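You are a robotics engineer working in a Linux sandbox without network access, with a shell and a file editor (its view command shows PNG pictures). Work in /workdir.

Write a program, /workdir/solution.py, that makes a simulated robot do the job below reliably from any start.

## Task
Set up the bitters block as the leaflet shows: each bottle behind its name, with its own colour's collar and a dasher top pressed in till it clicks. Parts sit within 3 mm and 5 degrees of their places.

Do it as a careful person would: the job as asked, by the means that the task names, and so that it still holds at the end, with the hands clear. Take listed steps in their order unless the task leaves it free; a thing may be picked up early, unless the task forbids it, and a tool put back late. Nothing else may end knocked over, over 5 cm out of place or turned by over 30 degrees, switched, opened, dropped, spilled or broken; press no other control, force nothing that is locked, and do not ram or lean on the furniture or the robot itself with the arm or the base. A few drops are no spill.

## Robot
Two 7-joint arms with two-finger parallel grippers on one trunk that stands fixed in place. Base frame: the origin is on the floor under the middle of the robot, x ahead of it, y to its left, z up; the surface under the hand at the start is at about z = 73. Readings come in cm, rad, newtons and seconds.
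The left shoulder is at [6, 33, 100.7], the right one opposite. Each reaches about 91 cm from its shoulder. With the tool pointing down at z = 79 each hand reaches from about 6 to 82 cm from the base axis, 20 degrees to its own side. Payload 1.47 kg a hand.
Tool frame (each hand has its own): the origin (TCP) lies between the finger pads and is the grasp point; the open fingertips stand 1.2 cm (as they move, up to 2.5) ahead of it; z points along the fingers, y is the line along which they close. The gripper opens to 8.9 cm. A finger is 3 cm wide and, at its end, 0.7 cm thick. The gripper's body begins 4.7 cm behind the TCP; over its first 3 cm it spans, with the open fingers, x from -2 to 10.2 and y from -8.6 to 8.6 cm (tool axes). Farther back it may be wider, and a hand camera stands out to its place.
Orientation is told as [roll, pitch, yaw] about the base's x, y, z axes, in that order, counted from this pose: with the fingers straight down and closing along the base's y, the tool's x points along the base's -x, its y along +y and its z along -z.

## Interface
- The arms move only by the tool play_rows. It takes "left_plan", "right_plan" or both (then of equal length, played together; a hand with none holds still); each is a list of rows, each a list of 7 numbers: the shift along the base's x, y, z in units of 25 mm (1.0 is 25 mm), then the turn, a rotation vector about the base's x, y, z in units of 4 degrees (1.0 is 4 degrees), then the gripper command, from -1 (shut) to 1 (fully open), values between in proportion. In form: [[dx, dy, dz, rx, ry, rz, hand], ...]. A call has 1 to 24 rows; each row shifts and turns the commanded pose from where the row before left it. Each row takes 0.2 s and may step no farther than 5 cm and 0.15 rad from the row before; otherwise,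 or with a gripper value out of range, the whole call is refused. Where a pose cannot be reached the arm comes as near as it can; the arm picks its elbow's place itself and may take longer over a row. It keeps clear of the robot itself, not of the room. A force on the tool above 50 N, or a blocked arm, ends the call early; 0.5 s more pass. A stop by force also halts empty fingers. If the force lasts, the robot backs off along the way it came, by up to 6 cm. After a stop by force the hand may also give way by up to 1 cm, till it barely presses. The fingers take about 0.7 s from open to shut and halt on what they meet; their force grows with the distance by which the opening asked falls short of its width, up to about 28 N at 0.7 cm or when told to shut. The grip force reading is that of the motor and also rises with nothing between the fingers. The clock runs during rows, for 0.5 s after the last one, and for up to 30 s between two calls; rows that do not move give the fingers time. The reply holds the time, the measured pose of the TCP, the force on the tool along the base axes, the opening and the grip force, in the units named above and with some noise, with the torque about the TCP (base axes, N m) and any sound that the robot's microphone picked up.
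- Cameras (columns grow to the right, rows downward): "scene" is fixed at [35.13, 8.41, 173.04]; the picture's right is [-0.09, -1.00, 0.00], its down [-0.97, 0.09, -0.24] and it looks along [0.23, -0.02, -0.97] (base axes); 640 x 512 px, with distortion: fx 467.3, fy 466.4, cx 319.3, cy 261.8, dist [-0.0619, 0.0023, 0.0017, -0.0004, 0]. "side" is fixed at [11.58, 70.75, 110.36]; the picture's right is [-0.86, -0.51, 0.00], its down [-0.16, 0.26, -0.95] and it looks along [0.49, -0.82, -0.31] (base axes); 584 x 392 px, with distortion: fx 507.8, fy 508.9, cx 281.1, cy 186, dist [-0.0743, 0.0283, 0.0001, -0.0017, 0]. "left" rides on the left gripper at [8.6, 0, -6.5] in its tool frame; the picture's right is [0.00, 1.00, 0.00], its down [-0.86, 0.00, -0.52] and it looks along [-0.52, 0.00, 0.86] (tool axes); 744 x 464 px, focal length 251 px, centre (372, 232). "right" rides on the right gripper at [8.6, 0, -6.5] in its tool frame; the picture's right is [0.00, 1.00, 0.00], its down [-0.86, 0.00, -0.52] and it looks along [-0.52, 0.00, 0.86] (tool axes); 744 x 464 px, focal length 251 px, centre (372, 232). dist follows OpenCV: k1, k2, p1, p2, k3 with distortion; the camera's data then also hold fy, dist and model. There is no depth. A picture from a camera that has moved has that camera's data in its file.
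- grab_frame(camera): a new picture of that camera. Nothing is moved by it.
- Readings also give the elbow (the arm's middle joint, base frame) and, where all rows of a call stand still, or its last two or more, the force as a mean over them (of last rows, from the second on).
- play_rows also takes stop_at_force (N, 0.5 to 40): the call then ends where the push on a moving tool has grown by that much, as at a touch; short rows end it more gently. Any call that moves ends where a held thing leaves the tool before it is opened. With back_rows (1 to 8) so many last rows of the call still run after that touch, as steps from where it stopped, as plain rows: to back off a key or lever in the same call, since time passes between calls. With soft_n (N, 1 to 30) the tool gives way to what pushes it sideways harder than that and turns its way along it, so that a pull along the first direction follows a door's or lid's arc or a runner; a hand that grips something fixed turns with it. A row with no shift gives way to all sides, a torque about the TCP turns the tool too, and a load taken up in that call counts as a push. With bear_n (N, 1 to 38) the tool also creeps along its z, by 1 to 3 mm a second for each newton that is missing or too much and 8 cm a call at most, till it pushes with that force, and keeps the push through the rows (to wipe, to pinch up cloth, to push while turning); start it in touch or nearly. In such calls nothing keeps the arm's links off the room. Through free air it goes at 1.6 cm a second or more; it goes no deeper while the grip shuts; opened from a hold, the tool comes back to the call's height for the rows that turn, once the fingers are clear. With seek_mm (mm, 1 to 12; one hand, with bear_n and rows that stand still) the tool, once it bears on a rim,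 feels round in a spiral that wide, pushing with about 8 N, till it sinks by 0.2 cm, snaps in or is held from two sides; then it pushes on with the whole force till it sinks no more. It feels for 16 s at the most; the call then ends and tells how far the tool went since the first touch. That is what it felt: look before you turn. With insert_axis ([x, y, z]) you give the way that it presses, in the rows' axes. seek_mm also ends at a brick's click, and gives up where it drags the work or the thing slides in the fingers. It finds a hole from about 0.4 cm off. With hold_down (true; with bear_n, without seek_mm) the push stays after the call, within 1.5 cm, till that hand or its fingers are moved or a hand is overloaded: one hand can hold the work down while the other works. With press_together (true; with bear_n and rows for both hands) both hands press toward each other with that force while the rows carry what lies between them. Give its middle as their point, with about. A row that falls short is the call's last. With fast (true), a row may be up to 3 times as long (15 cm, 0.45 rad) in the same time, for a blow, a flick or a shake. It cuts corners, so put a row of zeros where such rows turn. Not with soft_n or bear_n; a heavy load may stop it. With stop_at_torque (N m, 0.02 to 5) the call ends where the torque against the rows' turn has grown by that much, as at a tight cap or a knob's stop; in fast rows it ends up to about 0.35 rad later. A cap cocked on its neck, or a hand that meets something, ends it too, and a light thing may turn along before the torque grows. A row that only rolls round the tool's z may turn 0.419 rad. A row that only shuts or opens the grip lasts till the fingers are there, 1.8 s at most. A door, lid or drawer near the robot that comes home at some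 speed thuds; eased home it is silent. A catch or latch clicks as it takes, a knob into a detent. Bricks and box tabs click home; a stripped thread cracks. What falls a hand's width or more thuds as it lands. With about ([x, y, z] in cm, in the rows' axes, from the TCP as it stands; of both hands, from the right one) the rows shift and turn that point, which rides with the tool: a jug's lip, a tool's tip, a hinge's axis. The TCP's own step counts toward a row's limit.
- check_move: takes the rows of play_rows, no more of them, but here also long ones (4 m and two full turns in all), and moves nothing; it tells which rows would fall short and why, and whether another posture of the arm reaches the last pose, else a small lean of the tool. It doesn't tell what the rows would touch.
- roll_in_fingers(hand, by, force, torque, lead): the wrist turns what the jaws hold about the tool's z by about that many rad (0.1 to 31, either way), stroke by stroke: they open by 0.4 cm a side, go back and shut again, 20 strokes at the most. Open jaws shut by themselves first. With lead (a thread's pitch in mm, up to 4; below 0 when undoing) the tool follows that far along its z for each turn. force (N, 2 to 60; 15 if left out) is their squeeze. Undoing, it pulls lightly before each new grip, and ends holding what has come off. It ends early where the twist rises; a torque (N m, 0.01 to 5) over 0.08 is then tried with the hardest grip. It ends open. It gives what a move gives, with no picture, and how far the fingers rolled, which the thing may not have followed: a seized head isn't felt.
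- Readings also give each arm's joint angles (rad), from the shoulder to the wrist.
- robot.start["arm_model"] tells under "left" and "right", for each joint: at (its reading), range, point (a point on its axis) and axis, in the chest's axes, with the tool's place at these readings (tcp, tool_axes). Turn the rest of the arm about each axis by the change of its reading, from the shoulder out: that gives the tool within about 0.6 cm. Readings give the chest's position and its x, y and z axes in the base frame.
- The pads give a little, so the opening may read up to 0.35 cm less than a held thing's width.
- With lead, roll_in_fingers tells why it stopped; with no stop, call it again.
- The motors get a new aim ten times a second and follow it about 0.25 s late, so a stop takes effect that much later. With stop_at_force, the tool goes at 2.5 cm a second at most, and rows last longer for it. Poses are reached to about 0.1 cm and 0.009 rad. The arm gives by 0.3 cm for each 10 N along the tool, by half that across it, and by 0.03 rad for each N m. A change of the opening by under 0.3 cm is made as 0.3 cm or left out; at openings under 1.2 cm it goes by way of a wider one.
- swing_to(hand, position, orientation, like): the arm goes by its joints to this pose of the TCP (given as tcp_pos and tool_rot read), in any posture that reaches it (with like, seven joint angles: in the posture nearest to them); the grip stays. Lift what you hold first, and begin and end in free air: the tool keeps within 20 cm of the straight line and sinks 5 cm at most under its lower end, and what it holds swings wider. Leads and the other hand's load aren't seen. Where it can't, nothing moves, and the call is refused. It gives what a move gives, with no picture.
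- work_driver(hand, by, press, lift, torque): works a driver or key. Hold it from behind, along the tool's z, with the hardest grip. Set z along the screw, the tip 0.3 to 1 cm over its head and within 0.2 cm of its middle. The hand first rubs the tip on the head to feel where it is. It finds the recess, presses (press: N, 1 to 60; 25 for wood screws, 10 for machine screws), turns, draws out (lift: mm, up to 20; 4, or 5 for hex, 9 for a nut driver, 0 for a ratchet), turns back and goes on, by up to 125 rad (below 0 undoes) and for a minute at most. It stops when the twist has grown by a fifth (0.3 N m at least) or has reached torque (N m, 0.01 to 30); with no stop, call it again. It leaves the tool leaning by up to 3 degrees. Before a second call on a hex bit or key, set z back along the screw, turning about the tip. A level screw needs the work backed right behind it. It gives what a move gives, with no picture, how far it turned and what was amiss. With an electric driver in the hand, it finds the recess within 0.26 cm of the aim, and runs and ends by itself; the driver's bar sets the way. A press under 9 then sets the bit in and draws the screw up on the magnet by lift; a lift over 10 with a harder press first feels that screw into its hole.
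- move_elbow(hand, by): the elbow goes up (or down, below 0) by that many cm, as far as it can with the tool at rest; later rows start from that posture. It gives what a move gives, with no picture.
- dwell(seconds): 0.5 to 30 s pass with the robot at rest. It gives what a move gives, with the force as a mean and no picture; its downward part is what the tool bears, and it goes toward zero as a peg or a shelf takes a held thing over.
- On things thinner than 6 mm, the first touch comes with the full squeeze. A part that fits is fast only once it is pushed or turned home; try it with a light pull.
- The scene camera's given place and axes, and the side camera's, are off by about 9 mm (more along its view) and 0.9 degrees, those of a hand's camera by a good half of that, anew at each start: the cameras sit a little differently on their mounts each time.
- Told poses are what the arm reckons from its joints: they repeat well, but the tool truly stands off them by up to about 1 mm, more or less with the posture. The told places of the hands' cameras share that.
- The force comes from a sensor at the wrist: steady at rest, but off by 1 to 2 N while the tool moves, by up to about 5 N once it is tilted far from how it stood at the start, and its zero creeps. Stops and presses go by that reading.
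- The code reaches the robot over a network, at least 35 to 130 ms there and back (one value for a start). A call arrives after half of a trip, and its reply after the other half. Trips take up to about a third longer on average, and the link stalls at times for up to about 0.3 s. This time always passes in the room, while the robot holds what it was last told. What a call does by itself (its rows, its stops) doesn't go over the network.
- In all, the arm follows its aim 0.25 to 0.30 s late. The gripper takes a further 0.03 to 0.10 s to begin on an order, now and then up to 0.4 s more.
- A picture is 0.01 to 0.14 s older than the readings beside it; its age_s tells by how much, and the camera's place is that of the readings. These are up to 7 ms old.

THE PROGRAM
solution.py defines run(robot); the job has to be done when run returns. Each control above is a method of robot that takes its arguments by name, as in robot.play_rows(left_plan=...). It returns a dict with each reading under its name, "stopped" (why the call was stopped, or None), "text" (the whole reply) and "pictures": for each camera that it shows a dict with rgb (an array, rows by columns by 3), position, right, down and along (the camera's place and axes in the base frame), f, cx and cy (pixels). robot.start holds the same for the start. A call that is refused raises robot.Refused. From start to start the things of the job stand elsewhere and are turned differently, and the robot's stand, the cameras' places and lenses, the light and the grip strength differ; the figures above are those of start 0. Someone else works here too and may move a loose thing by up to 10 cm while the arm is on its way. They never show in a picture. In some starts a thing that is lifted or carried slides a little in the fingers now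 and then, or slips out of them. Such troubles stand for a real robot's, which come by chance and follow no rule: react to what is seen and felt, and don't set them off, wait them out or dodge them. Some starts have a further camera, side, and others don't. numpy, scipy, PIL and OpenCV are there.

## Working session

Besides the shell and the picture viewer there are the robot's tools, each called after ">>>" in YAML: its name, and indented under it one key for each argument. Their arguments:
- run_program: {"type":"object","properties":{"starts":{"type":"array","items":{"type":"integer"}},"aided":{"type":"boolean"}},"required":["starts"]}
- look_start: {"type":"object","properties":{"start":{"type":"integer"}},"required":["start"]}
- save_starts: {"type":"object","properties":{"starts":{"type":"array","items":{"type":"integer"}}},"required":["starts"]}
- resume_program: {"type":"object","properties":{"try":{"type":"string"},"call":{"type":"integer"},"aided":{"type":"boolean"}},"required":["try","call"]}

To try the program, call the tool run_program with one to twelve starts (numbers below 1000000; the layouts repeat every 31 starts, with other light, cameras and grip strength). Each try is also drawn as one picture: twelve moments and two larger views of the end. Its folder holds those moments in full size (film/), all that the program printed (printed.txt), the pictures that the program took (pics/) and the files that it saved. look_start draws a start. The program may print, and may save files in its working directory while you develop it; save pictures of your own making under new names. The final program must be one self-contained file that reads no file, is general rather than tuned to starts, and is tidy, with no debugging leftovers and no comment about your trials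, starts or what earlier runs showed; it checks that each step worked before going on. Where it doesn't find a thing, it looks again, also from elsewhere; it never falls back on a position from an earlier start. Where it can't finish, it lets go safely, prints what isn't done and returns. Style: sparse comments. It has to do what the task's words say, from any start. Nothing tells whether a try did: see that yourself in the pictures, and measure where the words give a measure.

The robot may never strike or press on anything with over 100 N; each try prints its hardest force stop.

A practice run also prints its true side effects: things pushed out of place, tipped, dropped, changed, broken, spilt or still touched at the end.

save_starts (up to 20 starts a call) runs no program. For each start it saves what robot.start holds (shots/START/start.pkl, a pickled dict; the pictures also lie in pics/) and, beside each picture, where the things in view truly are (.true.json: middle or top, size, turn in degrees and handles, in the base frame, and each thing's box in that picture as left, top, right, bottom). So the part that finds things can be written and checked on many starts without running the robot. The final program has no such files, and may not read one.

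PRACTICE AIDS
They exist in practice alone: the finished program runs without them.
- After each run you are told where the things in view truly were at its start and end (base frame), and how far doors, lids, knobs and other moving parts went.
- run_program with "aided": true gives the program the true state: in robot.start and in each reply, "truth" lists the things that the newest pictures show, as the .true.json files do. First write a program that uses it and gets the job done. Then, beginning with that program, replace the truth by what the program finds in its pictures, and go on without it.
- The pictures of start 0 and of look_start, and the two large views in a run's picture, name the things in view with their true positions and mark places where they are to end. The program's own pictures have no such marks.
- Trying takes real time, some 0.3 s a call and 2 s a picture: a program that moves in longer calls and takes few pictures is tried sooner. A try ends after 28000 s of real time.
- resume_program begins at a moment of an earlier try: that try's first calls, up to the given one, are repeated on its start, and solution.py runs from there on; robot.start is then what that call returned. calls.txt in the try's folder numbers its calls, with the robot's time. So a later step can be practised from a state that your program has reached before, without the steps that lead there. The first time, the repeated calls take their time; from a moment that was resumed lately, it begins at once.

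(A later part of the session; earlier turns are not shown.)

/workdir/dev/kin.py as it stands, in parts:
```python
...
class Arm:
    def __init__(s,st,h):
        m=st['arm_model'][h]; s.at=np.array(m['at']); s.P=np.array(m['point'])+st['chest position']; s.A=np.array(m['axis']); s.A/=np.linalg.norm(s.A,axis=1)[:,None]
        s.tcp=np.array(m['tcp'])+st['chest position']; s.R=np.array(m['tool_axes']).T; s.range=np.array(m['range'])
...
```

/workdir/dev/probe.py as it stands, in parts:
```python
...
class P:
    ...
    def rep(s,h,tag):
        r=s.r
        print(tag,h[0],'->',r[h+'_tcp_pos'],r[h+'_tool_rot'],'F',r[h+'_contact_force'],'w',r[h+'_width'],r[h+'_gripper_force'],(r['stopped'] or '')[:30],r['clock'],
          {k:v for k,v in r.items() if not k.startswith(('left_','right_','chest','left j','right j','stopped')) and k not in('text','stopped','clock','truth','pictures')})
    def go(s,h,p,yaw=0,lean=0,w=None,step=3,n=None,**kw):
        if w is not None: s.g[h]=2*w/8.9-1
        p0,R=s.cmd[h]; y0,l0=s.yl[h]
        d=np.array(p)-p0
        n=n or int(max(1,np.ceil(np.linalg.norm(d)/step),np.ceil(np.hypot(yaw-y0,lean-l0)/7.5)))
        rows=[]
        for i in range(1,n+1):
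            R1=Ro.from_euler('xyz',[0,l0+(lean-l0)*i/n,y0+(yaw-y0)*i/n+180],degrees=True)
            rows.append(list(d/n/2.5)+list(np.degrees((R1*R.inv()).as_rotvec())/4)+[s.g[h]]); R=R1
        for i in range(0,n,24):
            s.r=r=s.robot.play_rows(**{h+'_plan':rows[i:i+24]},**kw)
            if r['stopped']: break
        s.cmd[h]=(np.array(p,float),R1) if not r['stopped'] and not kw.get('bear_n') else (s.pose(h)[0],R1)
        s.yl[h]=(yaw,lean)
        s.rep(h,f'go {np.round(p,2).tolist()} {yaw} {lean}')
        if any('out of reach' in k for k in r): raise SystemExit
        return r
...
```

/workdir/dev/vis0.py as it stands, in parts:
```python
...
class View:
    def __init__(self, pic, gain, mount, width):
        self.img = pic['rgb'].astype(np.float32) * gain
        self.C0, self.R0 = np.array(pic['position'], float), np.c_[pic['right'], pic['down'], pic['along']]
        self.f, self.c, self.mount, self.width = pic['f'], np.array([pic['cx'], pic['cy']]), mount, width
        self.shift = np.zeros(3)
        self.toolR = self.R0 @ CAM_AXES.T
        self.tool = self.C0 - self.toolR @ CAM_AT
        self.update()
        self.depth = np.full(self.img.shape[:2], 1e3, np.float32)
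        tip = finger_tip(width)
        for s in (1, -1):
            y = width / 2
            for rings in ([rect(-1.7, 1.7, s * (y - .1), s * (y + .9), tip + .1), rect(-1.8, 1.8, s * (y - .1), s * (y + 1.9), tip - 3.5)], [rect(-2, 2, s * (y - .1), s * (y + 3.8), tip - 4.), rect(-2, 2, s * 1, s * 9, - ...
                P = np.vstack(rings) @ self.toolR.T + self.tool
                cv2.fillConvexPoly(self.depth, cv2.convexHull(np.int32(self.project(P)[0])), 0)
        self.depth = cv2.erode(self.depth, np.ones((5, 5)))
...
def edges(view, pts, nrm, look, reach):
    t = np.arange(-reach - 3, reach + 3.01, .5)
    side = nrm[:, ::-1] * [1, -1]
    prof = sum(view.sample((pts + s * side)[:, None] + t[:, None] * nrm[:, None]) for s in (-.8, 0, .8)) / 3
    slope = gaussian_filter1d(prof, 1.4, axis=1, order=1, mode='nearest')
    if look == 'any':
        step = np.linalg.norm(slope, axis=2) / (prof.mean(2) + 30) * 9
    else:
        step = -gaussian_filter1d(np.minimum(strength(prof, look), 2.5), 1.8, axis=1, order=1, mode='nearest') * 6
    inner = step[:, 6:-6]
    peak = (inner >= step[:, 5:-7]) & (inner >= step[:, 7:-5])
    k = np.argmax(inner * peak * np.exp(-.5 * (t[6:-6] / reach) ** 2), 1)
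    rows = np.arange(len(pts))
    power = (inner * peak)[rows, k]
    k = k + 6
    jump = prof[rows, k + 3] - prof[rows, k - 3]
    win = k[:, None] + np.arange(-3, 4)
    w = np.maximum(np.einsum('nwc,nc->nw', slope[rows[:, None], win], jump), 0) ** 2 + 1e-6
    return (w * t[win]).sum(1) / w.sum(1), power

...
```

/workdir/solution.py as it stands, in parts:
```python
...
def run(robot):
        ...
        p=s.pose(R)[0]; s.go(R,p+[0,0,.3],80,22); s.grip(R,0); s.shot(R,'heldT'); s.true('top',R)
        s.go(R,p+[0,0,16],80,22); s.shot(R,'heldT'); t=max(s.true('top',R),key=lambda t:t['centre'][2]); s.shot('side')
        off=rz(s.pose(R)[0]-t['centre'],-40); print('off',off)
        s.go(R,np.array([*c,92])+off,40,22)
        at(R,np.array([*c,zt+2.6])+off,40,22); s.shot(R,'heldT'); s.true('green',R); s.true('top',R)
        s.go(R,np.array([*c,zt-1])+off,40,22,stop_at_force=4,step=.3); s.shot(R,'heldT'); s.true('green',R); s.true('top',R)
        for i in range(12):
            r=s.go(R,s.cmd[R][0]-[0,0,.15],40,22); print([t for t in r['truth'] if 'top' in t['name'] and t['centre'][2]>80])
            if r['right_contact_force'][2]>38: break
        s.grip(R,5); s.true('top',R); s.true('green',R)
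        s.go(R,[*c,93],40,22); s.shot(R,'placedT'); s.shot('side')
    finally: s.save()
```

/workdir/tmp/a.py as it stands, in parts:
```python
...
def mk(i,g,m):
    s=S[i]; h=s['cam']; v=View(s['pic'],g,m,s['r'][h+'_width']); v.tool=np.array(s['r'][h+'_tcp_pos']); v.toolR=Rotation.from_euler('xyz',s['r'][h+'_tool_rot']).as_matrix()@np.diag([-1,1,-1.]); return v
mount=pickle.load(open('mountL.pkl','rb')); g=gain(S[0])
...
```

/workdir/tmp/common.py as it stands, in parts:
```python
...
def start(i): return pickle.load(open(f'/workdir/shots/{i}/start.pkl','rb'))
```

View /workdir/tmp/m0.png

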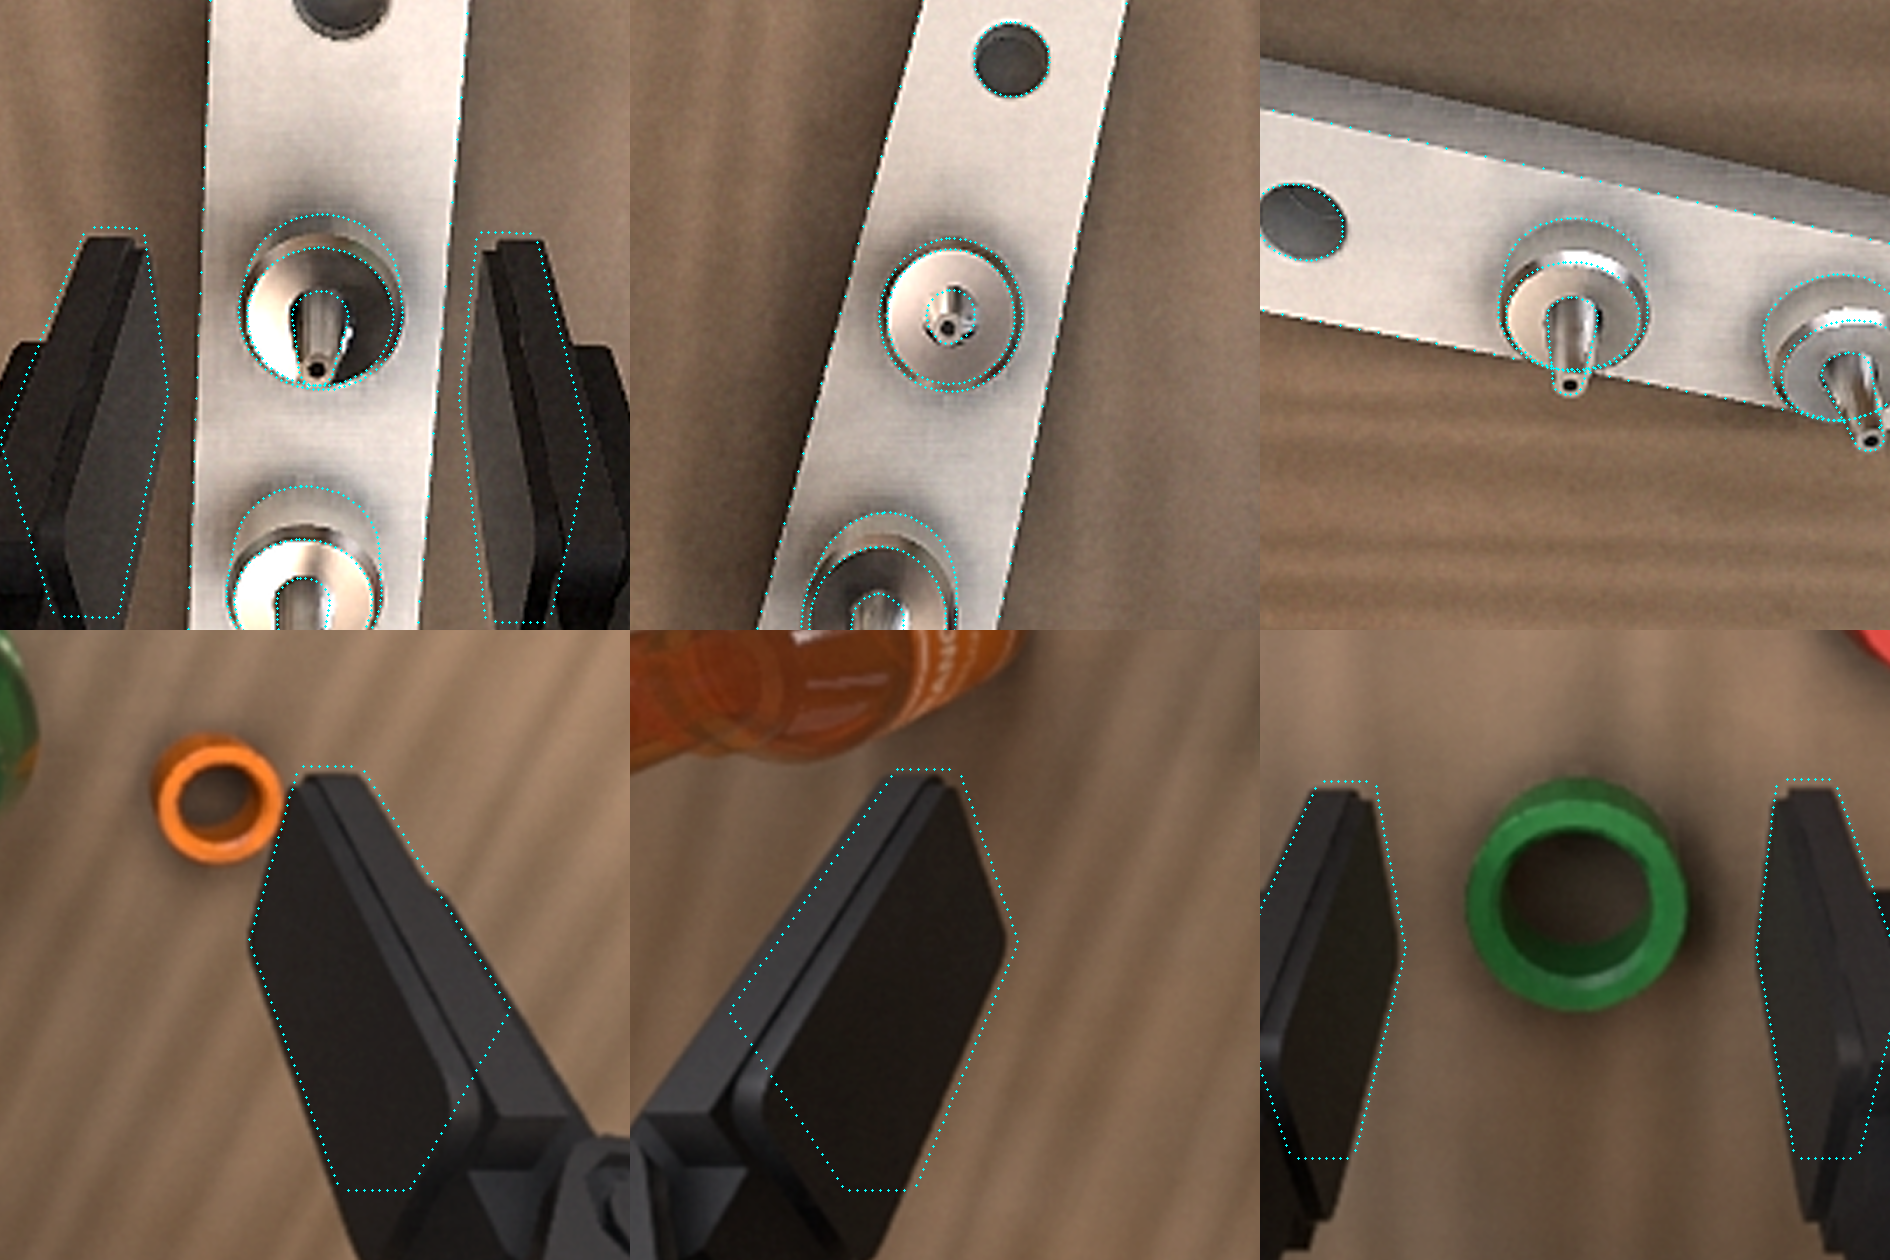

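```bash
cd /workdir; cat > dev/p1_vision.py <<'E'
"""Set up the bitters block: bottles, then collars, then dasher tops. Lengths are in cm, angles in degrees."""
import copy
from typing import NamedTuple

import cv2
import numpy as np
from scipy.ndimage import gaussian_filter1d
from scipy.spatial import cKDTree
from scipy.spatial.transform import Rotation

TABLE = 73.0
UP = np.array([0, 0, 1.0])
COLOURS = ('red', 'orange', 'green', 'blue')
BENCH = (24, 92, -56, 56)

BLOCK_TOP, HOLE_FLOOR = 4.0, 0.6
HOLES = np.array([1.5, .5, -.5, -1.5]) * 7.4
RACK_TOP, RACK_FLOOR = 2.0, 0.6
SOCKETS = np.array([1.5, .5, -.5, -1.5]) * 4.8
LEDGE, MOUTH, CORK = 8.6, 11.4, 1.4
BOTTLE = [(2.05, 0), (2.25, .25), (2.25, 3.3), (2.25, 5.9), (2.15, 6.45), (1.35, 8.35), (1.33, LEDGE), (1.02, LEDGE),
          (1.02, 11.33)]
TOP = [(.56, 0), (.68, .35), (.68, CORK), (1.25, CORK), (1.25, 2.4), (1.1, 2.55), (.42, 2.55), (.22, 4.2)]

WOOD = np.array([.41, .328, .262], np.float32)
# Chroma seen from the wood's: direction, onset, half width, fall-off beside it, full strength.
HUES = {'red': (-29, .04, .012, 3.2, .12), 'orange': (-12, .05, .018, 3.5, .09), 'green': (131, .04, .025, 2., .1),
        'blue': (199, .11, .03, 2.5, .07), 'cork': (-7, .035, .02, 2., .05)}


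class Trouble(Exception):
    """A step did not go as it should."""


# ---------------------------------------------------------------- shapes

def rot(vector):
    return Rotation.from_rotvec(vector).as_matrix()


def turned(yaw, tilt=0):
    return Rotation.from_euler('yz', [tilt, yaw], degrees=True).as_matrix()


def ahead(heading):
    return np.array([np.cos(np.radians(heading)), np.sin(np.radians(heading)), 0])


def circle(r, z, x=0, y=0, n=40):
    a = np.arange(n) * 2 * np.pi / n
    return np.c_[x + r * np.cos(a), y + r * np.sin(a), np.full(n, z)]


def rect(x0, x1, y0, y1, z, n=10):
    c = np.array([[x0, y0, z], [x1, y0, z], [x1, y1, z], [x0, y1, z], [x0, y0, z]], float)
    return np.vstack([np.linspace(a, b, n, endpoint=False) for a, b in zip(c, c[1:])])


def lathe(profile):
    return np.array([circle(r, z) for r, z in profile])


def finger_tip(opening):
    """How far the fingertips stand ahead of the TCP."""
    return np.sqrt(30.25 - (opening / 2 - .9) ** 2) - 3.0


class Part:
    """A stack of convex rings whose outline shows in a picture, and what sets it off there."""

    def __init__(self, rings, look, bore=None, keep=None):
        self.rings, self.look, self.bore, self.keep = np.array(rings), look, bore, keep
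        steps = [np.linspace(a, b, 8) for a, b in zip(self.rings, self.rings[1:])] or [self.rings]
        self.skin = np.vstack(steps + ([] if bore is None else [bore])).reshape(-1, 3)


class Thing:
    """solids: (half x, half y, radius, bottom, top). probes: (points, look, weight)."""
    parts, solids, probes = (), (), ()

    def __init__(self, colour=None):
        self.colour, self.pos, self.R = colour, np.zeros(3), np.eye(3)
        self.found = self.seated = False

    def __str__(self):
        return ' '.join(filter(None, (self.colour, type(self).__name__.lower())))

    def world(self, points):
        return np.asarray(points, float) @ self.R.T + self.pos

    def at(self, pos, R):
        other = copy.copy(self)
        other.pos, other.R = np.array(pos, float), R
        return other

    def take_pose(self, other):
        self.pos, self.R, self.found = other.pos, other.R, True

    @property
    def tilt(self):
        return np.degrees(np.arccos(np.clip(self.R[2, 2], -1, 1)))

    def distance(self, points):
        p = (points - self.pos) @ self.R
        out = []
        for hx, hy, r, z0, z1 in self.solids:
            side = np.linalg.norm(np.maximum(np.abs(p[..., :2]) - (hx, hy), 0), axis=-1) - r
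            end = np.maximum(z0 - p[..., 2], p[..., 2] - z1)
            out.append(np.hypot(np.maximum(side, 0), np.maximum(end, 0)) + np.minimum(np.maximum(side, end), 0))
        return np.min(out, 0)

    def heights(self):
        z = self.world(np.vstack([p.skin for p in self.parts]))[:, 2]
        return z.min(), z.max()


class Block(Thing):
    solids = [(4.2, 15.5, 0, 0, BLOCK_TOP)]
    probes = [(np.array([(-3.3, y + d, BLOCK_TOP) for y in HOLES for d in (-1.3, 0, 1.3)]), 'colour', 1),
              (np.array([(-3.3, y, BLOCK_TOP) for y in np.arange(-2, 3) * 7.4]), 'colour', -1)]

    def __init__(self):
        super().__init__()
        self.name_holes(['colour'] * 4)

    def name_holes(self, colours):
        self.holes = dict(zip(colours, HOLES))
        self.parts = [Part([rect(-3.9, -2.72, y - 2, y + 2, BLOCK_TOP)], c) for c, y in zip(colours, HOLES)]
        self.parts += [Part([circle(2.42, BLOCK_TOP, 0, y)], 'dark') for y in HOLES]

    def seat(self, colour):
        return self.world([0, self.holes[colour], HOLE_FLOOR])


class Rack(Thing):
    solids = [(2, 9.5, 0, 0, RACK_TOP)]
    parts = [Part([rect(-2, 2, -9.5, 9.5, RACK_TOP, 30)], 'light')]
    probes = [(np.array([(x, y, RACK_TOP) for y in (0, 4.8, -4.8, 9, -9) for x in (0, -1.4, 1.4)]), 'white', 1),
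              (rect(-3.4, 3.4, -10.8, 10.8, RACK_TOP, 4), 'white', -1)]


class Bottle(Thing):
    solids = [(0, 0, 2.25, 0, 7), (0, 0, 1.7, 7, LEDGE), (0, 0, 1.03, LEDGE, MOUTH)]
    width, opening, grip_height, lowest_grip = 2.04, 4.2, 10.2, 9.0
    lying = [(90, 2.25)]

    def __init__(self, colour):
        super().__init__(colour)
        self.whole = [Part(lathe(BOTTLE), colour)]
        self.upper = [Part(lathe(BOTTLE[2:]), colour, keep=lambda p: p[:, 2] > 3.6)]
        body = [circle(r, z, n=6) for r, z in ((0, 6.5), (1.6, 1.5), (1.7, 5.6), (.8, 8), (.5, 9.5), (.5, 10.8))]
        self.probes = [(np.vstack(body), colour, 1), (np.vstack([circle(3.4, z, n=8) for z in (1, 5.5, 10)]), colour, -.6)]

    @property
    def parts(self):
        return self.upper if self.seated else self.whole


class Collar(Thing):
    solids = [(0, 0, 1.56, 0, 1.3)]
    width, opening, grip_height, lowest_grip = 3.1, 4.5, .65, .2
    lying = [(90, 1.55)]

    def __init__(self, colour):
        super().__init__(colour)
        self.parts = [Part(lathe([(1.55, 0), (1.55, 1.3)]), colour, lathe([(1.14, 0), (1.14, 1.3)]))]
        self.probes = [(circle(1.35, .9, n=12), colour, 1), (circle(2.3, .65, n=12), colour, -.8),
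                       (circle(.2, .65, n=3), colour, -.3)]


class Top(Thing):
    solids = [(0, 0, .68, 0, CORK), (0, 0, 1.25, CORK, 2.55), (0, 0, .4, 2.55, 4.2)]
    width, opening, grip_height, lowest_grip = 2.5, 3.7, 1.9, CORK + .12
    lying = [(66, .51), (90, 1.25), (122, 2.41)]
    whole = [Part(lathe(TOP), 'any')]
    crown = [Part(lathe(TOP[3:6]), 'any'), Part([circle(1.1, 2.55)], 'any'), Part(lathe(TOP[6:]), 'any')]
    parts = crown
    probes = [(np.vstack([circle(.3, z, n=3) for z in (.4, .9)]), 'cork', .6),
              (np.vstack([circle(r, z, n=4) for r, z in ((.5, 2), (0, 3.2))]), 'steel', .6),
              (np.vstack([circle(2, z, n=6) for z in (-.3, 2, 4.4)]), 'cork', -.5),
              (np.vstack([circle(2.2, z, n=6) for z in (2, 4.4)]), 'steel', -.4)]


class Fingers(Thing):
    def __init__(self, view):
        super().__init__()
        tip, y = finger_tip(view.opening), view.opening / 2
        self.pos, self.R = view.tool_pos, view.tool_R

        def straight_edges(p):
            return (p[:, 2] > tip - 1.9) & ((p[:, 2] < tip - .35) | (np.abs(p[:, 0]) < 1.1))
        self.parts = [Part([rect(-1.5, 1.5, s * y, s * (y + .66), z) for z in (tip, tip - 2.3)], 'finger',
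                           keep=straight_edges) for s in (1, -1)]


# ---------------------------------------------------------------- pictures

def strength(rgb, look):
    """About 0 on the bench, 1 or more on what has that look."""
    total = rgb.sum(-1)
    if look == 'colour':
        return np.max([strength(rgb, c) for c in COLOURS], 0)
    if look == 'light':
        return total / 250
    if look == 'dark':
        return -total / 120
    if look == 'finger':
        return -rgb[..., 0] / 50
    if look == 'steel':
        return (rgb[..., 2] - .72 * rgb[..., 0]) / 14
    if look == 'white':
        return np.minimum((rgb[..., 2] - .68 * rgb[..., 0]) / 12, (rgb.min(-1) - 80) / 30)
    r, g = ((rgb[..., k] - WOOD[k] * total) / (total + 15) for k in (0, 1))
    angle, onset, half, fall, full = HUES[look]
    c, s = np.cos(np.radians(angle)), np.sin(np.radians(angle))
    return np.maximum(r * c + g * s - onset - fall * np.maximum(np.abs(g * c - r * s) - half, 0), -onset) / full


class View:
    """A picture of a hand's camera. mount is the camera's offset from its told place, shared by its views."""
    PLACE = np.array([8.62, 0, -6.53])
    AXES = turned(0, -31.15) @ turned(90)

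    def __init__(self, picture, mount, opening, gain=None):
        self.told_pos = np.array(picture['position'], float)
        self.told_R = np.c_[picture['right'], picture['down'], picture['along']]
        self.tool_R = self.told_R @ self.AXES.T
        self.tool_pos = self.told_pos - self.tool_R @ self.PLACE
        self.f, self.centre = picture['f'], np.array([picture['cx'], picture['cy']])
        self.mount, self.opening, self.shift, self.maps = mount, opening, np.zeros(3), {}
        self.img = picture['rgb'].astype(np.float32)
        self.size = np.array(self.img.shape[1::-1])
        self.place_camera()
        self.shade([])
        self.gain = self.white_balance() if gain is None else gain
        self.img *= self.gain

    def place_camera(self):
        self.pos = self.told_pos + self.told_R @ self.mount[:3] + self.shift
        self.R = self.told_R @ rot(self.mount[3:])

    def white_balance(self):
        wood = np.array([(x, y, TABLE) for x in range(34, 62) for y in range(-22, 26)], float)
        pixel, seen = self.pixels(wood)
        rgb = self.img[pixel][seen] + 1
        gain = WOOD / np.median(rgb / rgb.sum(1, keepdims=True), 0)
        return (gain * 300 / np.median((rgb * gain).sum(1))).astype(np.float32)

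    def project(self, points):
        p = (points - self.pos) @ self.R
        return p[..., :2] / np.maximum(p[..., 2:], .5) * self.f + self.centre, p[..., 2]

    def pixels(self, points, owner=None):
        """Where the points show, and whether nothing known hides them."""
        uv, depth = self.project(points)
        inside = ((uv > 4) & (uv < self.size - 5)).all(-1)
        uv = np.clip(np.round(uv), 0, self.size - 1).astype(int)
        pixel = uv[..., 1], uv[..., 0]
        return pixel, inside & ((self.depth[pixel] > depth - .5) | (self.owner[pixel] == self.numbers.get(owner, -1)))

    def shade(self, things):
        """Note what the fingers and the given things hide."""
        tip, y = finger_tip(self.opening), self.opening / 2
        self.numbers = {t: n + 2 for n, t in enumerate(things)} | {'fingers': 1}
        hulls = []
        for s in (1, -1):
            for box in ([rect(-1.55, 1.55, s * y, s * (y + .75), tip), rect(-1.6, 1.6, s * y, s * (y + 1.8), tip - 4)],
                        [rect(-2, 2, s * y, s * (y + 3.8), tip - 4.2), rect(-2, 2, s, s * 9, -6)]):
                hulls.append((0., 1, self.project(np.vstack(box) @ self.tool_R.T + self.tool_pos)[0]))
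        for thing in things:
            for hx, hy, r, z0, z1 in thing.solids:
                rings = [circle(r, z, n=16) if r else rect(-hx, hx, -hy, hy, z, 1) for z in (z0, z1)]
                uv, depth = self.project(thing.world(np.vstack(rings)))
                if depth.min() > 1:
                    hulls.append((depth.mean() if r else depth.max(), self.numbers[thing], uv))
        self.depth = np.full(self.img.shape[:2], 1e3, np.float32)
        self.owner = np.zeros(self.img.shape[:2], np.uint8)
        for depth, number, uv in sorted(hulls, key=lambda h: -h[0]):
            hull = cv2.convexHull(np.int32(np.round(uv)))
            for canvas, value in ((self.depth, float(depth)), (self.owner, number)):
                cv2.fillConvexPoly(canvas, hull, value)
                cv2.polylines(canvas, [hull], True, value, 3)

    def map(self, look):
        if look not in self.maps:
            self.maps[look] = np.clip(strength(cv2.GaussianBlur(self.img, (0, 0), .8), look), 0, 1).astype(np.float16)
        return self.maps[look]

    def sample(self, uv):
        uv = uv.astype(np.float32)
        return cv2.remap(self.img, uv[..., 0], uv[..., 1], cv2.INTER_LINEAR, borderMode=cv2.BORDER_REPLICATE)

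    def outline(self, thing, part, owner, fine=4):
        """The part's visible outline: pixels, outward normals and the points in space."""
        uv, depth = self.project(thing.world(part.rings))
        low, high = np.maximum(uv.min((0, 1)) - 2, -5), np.minimum(uv.max((0, 1)) + 2, self.size + 5)
        if depth.min() < 2 or (high - low).min() < 4:
            return None
        mask = np.zeros(np.int32((high - low) * fine)[::-1], np.uint8)

        def fill(points, value):
            corners = np.int32(np.round((points.reshape(-1, 2) - low) * fine * 16))
            cv2.fillConvexPoly(mask, cv2.convexHull(corners), value, shift=4)
        for k in range(max(len(uv) - 1, 1)):
            fill(uv[k:k + 2], 1)
        if part.bore is not None:
            ends = [cv2.convexHull(np.float32(p)) for p in self.project(thing.world(part.bore))[0]]
            area, through = cv2.intersectConvexConvex(*ends)
            if area > 20:
                fill(through, 0)
        found = [np.zeros((0, 4))]
        for c in cv2.findContours(mask, cv2.RETR_LIST, cv2.CHAIN_APPROX_NONE)[0]:
            c = gaussian_filter1d(c[:, 0].astype(float), 2, axis=0, mode='wrap')
            along = np.roll(c, -5, 0) - np.roll(c, 5, 0)
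            length = np.linalg.norm(along, axis=1)
            k = np.arange(0, len(c), max(6, len(c) // 120))
            k = k[length[k] > 9.3]
            found.append(np.c_[c[k] / fine + low, along[k, ::-1] * (-1, 1) / length[k, None]])
        uv, normal = np.hsplit(np.vstack(found), 2)
        skin, depth = self.project(thing.world(part.skin))
        near = cKDTree(skin).query(uv)[1]
        points = np.c_[(uv - self.centre) / self.f, np.ones(len(uv))] * depth[near, None] @ self.R.T + self.pos
        ok = self.pixels(points, owner)[1]
        if part.keep:
            ok &= part.keep(part.skin[near])
        return (uv[ok], normal[ok], points[ok]) if ok.sum() >= 3 else None

    def edges(self, uv, normal, look, reach):
        """How far out along each normal the edge lies, and how clear it is (0 to 1)."""
        t = np.arange(-reach - 3, reach + 3.01, .5)
        beside = normal[:, ::-1] * (1, -1)
        profile = sum(self.sample((uv + s * beside)[:, None] + t[:, None] * normal[:, None]) for s in (-.8, 0, .8)) / 3
        slope = gaussian_filter1d(profile, 1.4, axis=1, order=1, mode='nearest')
        if look == 'any':
            step = 9 * np.linalg.norm(slope, axis=2) / (profile.mean(2) + 30)
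        else:
            step = -6 * gaussian_filter1d(np.minimum(strength(profile, look), 4), 1.8, axis=1, order=1, mode='nearest')
        peaks = step[:, 6:-6] * (step[:, 6:-6] >= np.maximum(step[:, 5:-7], step[:, 7:-5]))
        best = np.argmax(peaks * np.exp(-.5 * (t[6:-6] / reach) ** 2), 1)
        row = np.arange(len(uv))
        window = best[:, None] + np.arange(3, 10)
        jump = profile[row, best + 9] - profile[row, best + 3]
        weight = np.maximum(np.einsum('nwc,nc->nw', slope[row[:, None], window], jump), 0) ** 2 + 1e-6
        return (weight * t[window]).sum(1) / weight.sum(1), np.clip((peaks[row, best] - .12) / .3, 0, 1)


def equations(view, thing, owner, reach):
    """Edge offsets, their clearness, and their derivatives by the thing's pose and by the camera's mount."""
    out = [np.zeros((0, 14))]
    for part in thing.parts:
        outline = view.outline(thing, part, owner)
        if outline:
            uv, normal, points = outline
            p = (points - view.pos) @ view.R
            g = np.c_[normal, -(normal * p[:, :2]).sum(1) / p[:, 2]] * (view.f / p[:, 2:])
            gw = g @ view.R.T
            offset, clear = view.edges(uv, normal, part.look, reach)
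            out.append(np.c_[offset, clear, gw, np.cross(points - thing.pos, gw), -g, -np.cross(p, g)])
    out = np.vstack(out)
    return out[:, 0], out[:, 1], out[:, 2:8], out[:, 8:]


def robust_step(J, offset, clear, sigma, so_far, reach):
    step = np.zeros(len(sigma))
    for scale in (reach, reach / 2, reach / 3, max(reach / 4, .5)):
        w = .5 * clear / (1 + ((offset - J @ step) / scale) ** 2)
        step = np.linalg.solve(J.T @ (J * w[:, None]) + np.diag(sigma ** -2), J.T @ (w * offset) - so_far / sigma ** 2)
    return step


ON_TABLE = (2, 2, 0, 0, 0, 0)
TURNING = (2, 2, 0, 0, 0, .3)


def fit(views, thing, sigma, owner=None, axes=np.eye(3), reaches=(6, 4, 2.5, 2)):
    """Lay the thing's outline on the edges in the views. sigma: its freedom along and about the axes (cm, rad).

    Returns the moved copy and the share of its outline that lies on an edge."""
    sigma = np.array(sigma, float)
    basis, sigma = np.kron(np.eye(2), axes)[:, sigma > 0], sigma[sigma > 0]
    total, owner = np.zeros(len(sigma)), owner or thing
    for reach in reaches:
        offset, clear, J = (np.concatenate(a) for a in zip(*(equations(v, thing, owner, reach)[:3] for v in views)))
        if len(offset) < 12:
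            return thing, 0.
        step = robust_step(J @ basis, offset, clear, sigma, total, reach)
        total += step
        move = basis @ step
        thing = thing.at(thing.pos + move[:3], rot(move[3:]) @ thing.R)
    return thing, float(np.mean(clear * (np.abs(offset - J @ move) < 1)))


def calibrate(views, things, reaches):
    """Find how the camera sits on its mount, from its own fingers and from things seen in several views."""
    first = 6 + 3 * len(views)
    sigma = np.r_[np.repeat([.6, .01], 3), np.full(first - 6, .04), np.tile([2, 2, .1, 1e-4, 1e-4, .2], len(things))]
    mount, total = views[0].mount, np.zeros(len(sigma))
    total[:6] = mount
    for reach in reaches:
        rows = []
        for j, view in enumerate(views):
            for i, thing in enumerate([*things, Fingers(view)]):
                offset, clear, by_pose, by_mount = equations(view, thing, thing if thing.solids else 'fingers', reach)
                J = np.zeros((len(offset), len(sigma)))
                J[:, :6] = by_mount
                if thing.solids:
                    J[:, 6 + 3 * j:9 + 3 * j] = -by_pose[:, :3]
                    J[:, first + 6 * i:first + 6 * i + 6] = by_pose
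                rows.append((J, offset, clear * (1 if thing.solids else .3)))
        step = robust_step(*(np.concatenate(a) for a in zip(*rows)), sigma, total, reach)
        total += step
        mount[:] = total[:6]
        for j, view in enumerate(views):
            view.shift = total[6 + 3 * j:9 + 3 * j].copy()
            view.place_camera()
        for thing, move in zip(things, step[first:].reshape(-1, 6)):
            thing.pos, thing.R = thing.pos + move[:3], rot(move[3:]) @ thing.R


def candidates(views, thing, attitudes, area, count=4, step=.4):
    """Likely poses of the thing, from the colours at its probes. attitudes: (R, height of its origin)."""
    x, y = np.meshgrid(np.arange(area[0], area[1], step), np.arange(area[2], area[3], step))
    hits = []
    for R, z in attitudes:
        pos = np.c_[x.ravel(), y.ravel(), np.full(x.size, z)]
        points, look, _ = thing.probes[0]
        likely = np.zeros(len(pos), bool)
        for view in views:
            pixel, seen = view.pixels(pos + R @ points[0], thing)
            likely |= seen & (view.map(look)[pixel] > .3)
        pos = pos[likely]
        score = np.zeros(len(pos))
        for points, look, weight in thing.probes:
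            total, number = np.zeros(len(pos)), np.zeros(len(pos))
            for view in views:
                pixel, seen = view.pixels(pos[:, None] + points @ R.T, thing)
                total += (view.map(look)[pixel] * seen).sum(1)
                number += seen.sum(1)
            score += weight * total / np.maximum(number, .7 * len(points))
        hits += [(score[k], thing.at(pos[k], R)) for k in np.argsort(-score)[:60] if score[k] > .25]
    best = []
    for _, hit in sorted(hits, key=lambda h: -h[0]):
        if len(best) < count and all(np.linalg.norm(hit.pos - b.pos) > 1.2 for b in best):
            best.append(hit)
    return best
E
cat > dev/p2_motion.py <<'E'


# ---------------------------------------------------------------- arms

class Pose(NamedTuple):
    """The fingers point down and, by lean, toward heading. The camera is on the heading's side."""
    pos: np.ndarray
    heading: float
    lean: float

    @property
    def R(self):
        return turned(self.heading, -self.lean) @ np.diag([1., -1, -1])

    def moved(self, by):
        return self._replace(pos=self.pos + by)

    def level(self, z):
        return self._replace(pos=np.r_[self.pos[:2], z])

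    def toward(self, other, share):
        return Pose(*(a + (b - a) * share for a, b in zip(self, other)))

    def span(self, other, length, angle):
        """How many steps of that length and angle lie between the two."""
        turn = np.hypot(other.heading - self.heading, other.lean - self.lean)
        return max(np.linalg.norm(other.pos - self.pos) / length, turn / angle)


def unit(v):
    return v / (np.linalg.norm(v) + 1e-9)


def hand_spheres(opening):
    """Spheres (x, y, z, radius) that cover the hand; the first twelve are the fingers' ends."""
    tip, y = finger_tip(opening), opening / 2
    ends = [(x, s * (y + .35), tip - back, .5) for s in (1, -1) for x in (-1.15, 0, 1.15) for back in (.4, 1.5)]
    rest = [(x, s * (y + out), tip - back, r) for s in (1, -1) for x in (-.8, .8)
            for out, back, r in ((.7, 3, 1), (1.5, 4.5, 1.3), (2.4, 6, 1.7), (2.2, 8.5, 2))]
    body = [(0, -2.5, -7, 2.8), (0, 2.5, -7, 2.8), (0, -1.5, -11, 4.4), (0, 1.5, -11, 4.4), (0, 0, -16, 5),
            (0, 0, -21, 5.5), (0, 0, -25, 6), (8.8, 0, -7, 3), (6, 0, -10, 2)]
    return np.array(ends + rest + body)


class Hand:
    def __init__(self, job, name):
        self.job, self.robot, self.name = job, job.robot, name
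        self.side = 1 if name == 'left' else -1
        self.shoulder = np.add(job.robot.start['arm_model'][name]['point'][0], job.robot.start['chest position'])
        self.heading, self.lean, self.opening = -180. * self.side, 0., 8.9
        self.mount, self.gain = np.zeros(6), None
        self.home, self.home_joints = Pose(np.array([40, 38 * self.side, 103.]), 0, 10), None
        self.held = self.in_hand = None

    def reading(self, key):
        return self.job.readings[f'{self.name}_{key}']

    @property
    def pos(self):
        return np.array(self.reading('tcp_pos'))

    @property
    def R(self):
        return Rotation.from_euler('xyz', self.reading('tool_rot')).as_matrix() @ np.diag([-1., 1, -1])

    @property
    def pose(self):
        return Pose(self.pos, self.heading, self.lean)

    @property
    def force(self):
        return np.array(self.reading('contact_force'))

    def bearing(self, pos):
        return np.degrees(np.arctan2(*(pos - self.shoulder)[1::-1]))

    def posture(self, pose):
        """With the elbow up: a cost that grows near the stretch, the wrist's singularity and its stops; arm spheres."""
        x, _, z = pose.R.T
        forearm = unit(pose.pos - self.shoulder)
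        offset = unit(ahead(self.bearing(pose.pos)) - z * (z @ ahead(self.bearing(pose.pos))))
        for _ in range(8):
            wrist = pose.pos - 24.7 * z - 7.6 * offset
            reach, line = np.linalg.norm(wrist - self.shoulder), unit(wrist - self.shoulder)
            above = unit(UP - line * line[2])
            rise = np.arccos(np.clip((reach ** 2 + 29.8 ** 2 - 35.1 ** 2) / (2 * reach * 29.8), -1, 1))
            elbow = self.shoulder + 29.8 * (np.cos(rise) * line + np.sin(rise) * above)
            hinge = np.cross(line, above)
            forearm = rot(-.222 * hinge) @ unit(wrist - elbow)
            offset = unit(offset + unit(forearm - z * (z @ forearm)))
        bend = np.arccos(np.clip(forearm @ z, -1, 1))
        roll = np.arccos(np.clip(unit(np.cross(z, forearm)) @ hinge, -1, 1))
        twist = np.arccos(np.clip(offset @ x, -1, 1))
        if not 22 < reach < 64.4 or bend < .15 or roll > 2 or twist > 2.8:
            return np.inf, None
        cost = (max(reach - 59, 0) / 3) ** 2 + (max(.55 - bend, 0) / .2) ** 2 + (max(roll - .9, 0) / .5) ** 2 \
            + (max(twist - 1.5, 0) / .8) ** 2
        return cost, np.c_[np.linspace(wrist, elbow, 5), np.full(5, 6.5)]

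    def rows(self, poses):
        rows, pos, R = [], self.pos, self.R
        for pose in poses:
            turn = Rotation.from_matrix(pose.R @ R.T).as_rotvec(degrees=True)
            rows.append([*((pose.pos - pos) / 2.5), *(turn / 4), self.opening / 4.45 - 1])
            pos, R = pose.pos, pose.R
        return rows

    def reaches(self, way):
        legs = list(zip([self.pose, *way], way))
        steps = np.array([a.span(b, 10, 25) for a, b in legs])
        steps = 1 + (steps * min(1, (24 - len(legs)) / (steps.sum() + .01))).astype(int)
        poses = [a.toward(b, (k + 1) / n) for (a, b), n in zip(legs, steps) for k in range(n)]
        try:
            reply = self.robot.check_move(**{f'{self.name}_plan': np.array(self.rows(poses)).tolist()})
        except self.robot.Refused:
            return False
        return 'would fall short' not in reply['text']

    def play(self, rows, **options):
        for k in range(0, len(rows), 24):
            reply = self.robot.play_rows(**{f'{self.name}_plan': np.array(rows[k:k + 24]).tolist()}, **options)
            self.note(reply)
            if reply['stopped'] or 'out of reach' in reply['text']:
                break
        return reply

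    def note(self, reply):
        self.job.readings = reply
        x, y, _ = self.R.T
        self.heading += (np.degrees(np.arctan2(y[0], -y[1])) - self.heading + 180) % 360 - 180
        self.lean = np.degrees(np.arctan2(x[2], x @ ahead(self.heading)))
        if self.held:
            self.held.pos, self.held.R = self.pos + self.R @ self.in_hand.pos, self.R @ self.in_hand.R

    def move(self, *way):
        """Through free air, along straight legs that ease in and out."""
        poses = []
        for a, b in zip([self.pose, *way], way):
            n = int(a.span(b, 3.1, 5.3) + 1.8)
            poses += [a.toward(b, s * s * (3 - 2 * s)) for s in np.arange(1, n + 1) / n]
        for k in range(0, len(poses), 24):
            reply = self.play(self.rows(poses[k:k + 24]))
            if reply['stopped'] or 'out of reach' in reply['text']:
                raise Trouble(f'the {self.name} arm did not get where it should: {reply["stopped"] or "out of reach"}')

    def shift(self, by, step=1., **options):
        """Shift the commanded pose; tells whether the move was stopped."""
        n = int(np.linalg.norm(by) / step) + 1
        return bool(self.play([[*(np.asarray(by) / n / 2.5), 0, 0, 0, self.opening / 4.45 - 1]] * n, **options)['stopped'])

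    def align(self, goal, point=np.zeros(3)):
        """Bring a point of the tool frame right over the goal."""
        for _ in range(3):
            error = (goal - self.pos - self.R @ point) * (1, 1, 0)
            if np.linalg.norm(error) < .06:
                return
            self.shift(.9 * error)

    def grip(self, opening):
        self.opening = opening
        self.shift(np.zeros(3))

    def view(self, picture):
        view = View(picture, self.mount, self.reading('width'), self.gain)
        self.gain = view.gain
        return view

    def look(self):
        view = self.view(self.robot.grab_frame(camera=self.name)['pictures'][self.name])
        view.shade(self.job.known())
        return view
E
cat > dev/p3_job.py <<'E'


# ---------------------------------------------------------------- the job

def run(robot):
    pass
E
cat > dev/probe2.py <<'E'
import pickle
class Job:
    def __init__(s,robot): s.robot=robot; s.readings=robot.start
    def known(s): return []
def run(robot):
    job=Job(robot); shots=[]
    np.set_printoptions(precision=2,suppress=True,linewidth=200)
    for name in ('left','right'):
        h=Hand(job,name); s=h.side
        shots.append((name,robot.start['pictures'][name],8.89))
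        for p in (Pose(np.array([50,24*s,101.]),-110*s,15),Pose(np.array([54,12*s,100.]),-35*s,25),Pose(np.array([54,0*s,93.]),-80*s,25),Pose(np.array([54,2*s,92.]),40*s,20),Pose(np.array([60,25*s,98.]),20*s,25),h.home):
            h.move(p); pic=robot.grab_frame(camera=name)['pictures'][name]; shots.append((name,pic,h.reading('width')))
            a=h.R.T@(pic['position']-h.pos); e=h.pos-p.pos
            h.note(robot.dwell(seconds=.5)); b=h.R.T@(pic['position']-h.pos)
            print(name,e,a,b,np.array(h.reading('joint angles')),round(h.posture(p)[0],2))
    pickle.dump((shots,robot.start.get('truth')),open('shots.pkl','wb'))
E
cat dev/p1_vision.py dev/p2_motion.py dev/probe2.py > solution.py
```

```text
(no output)
```

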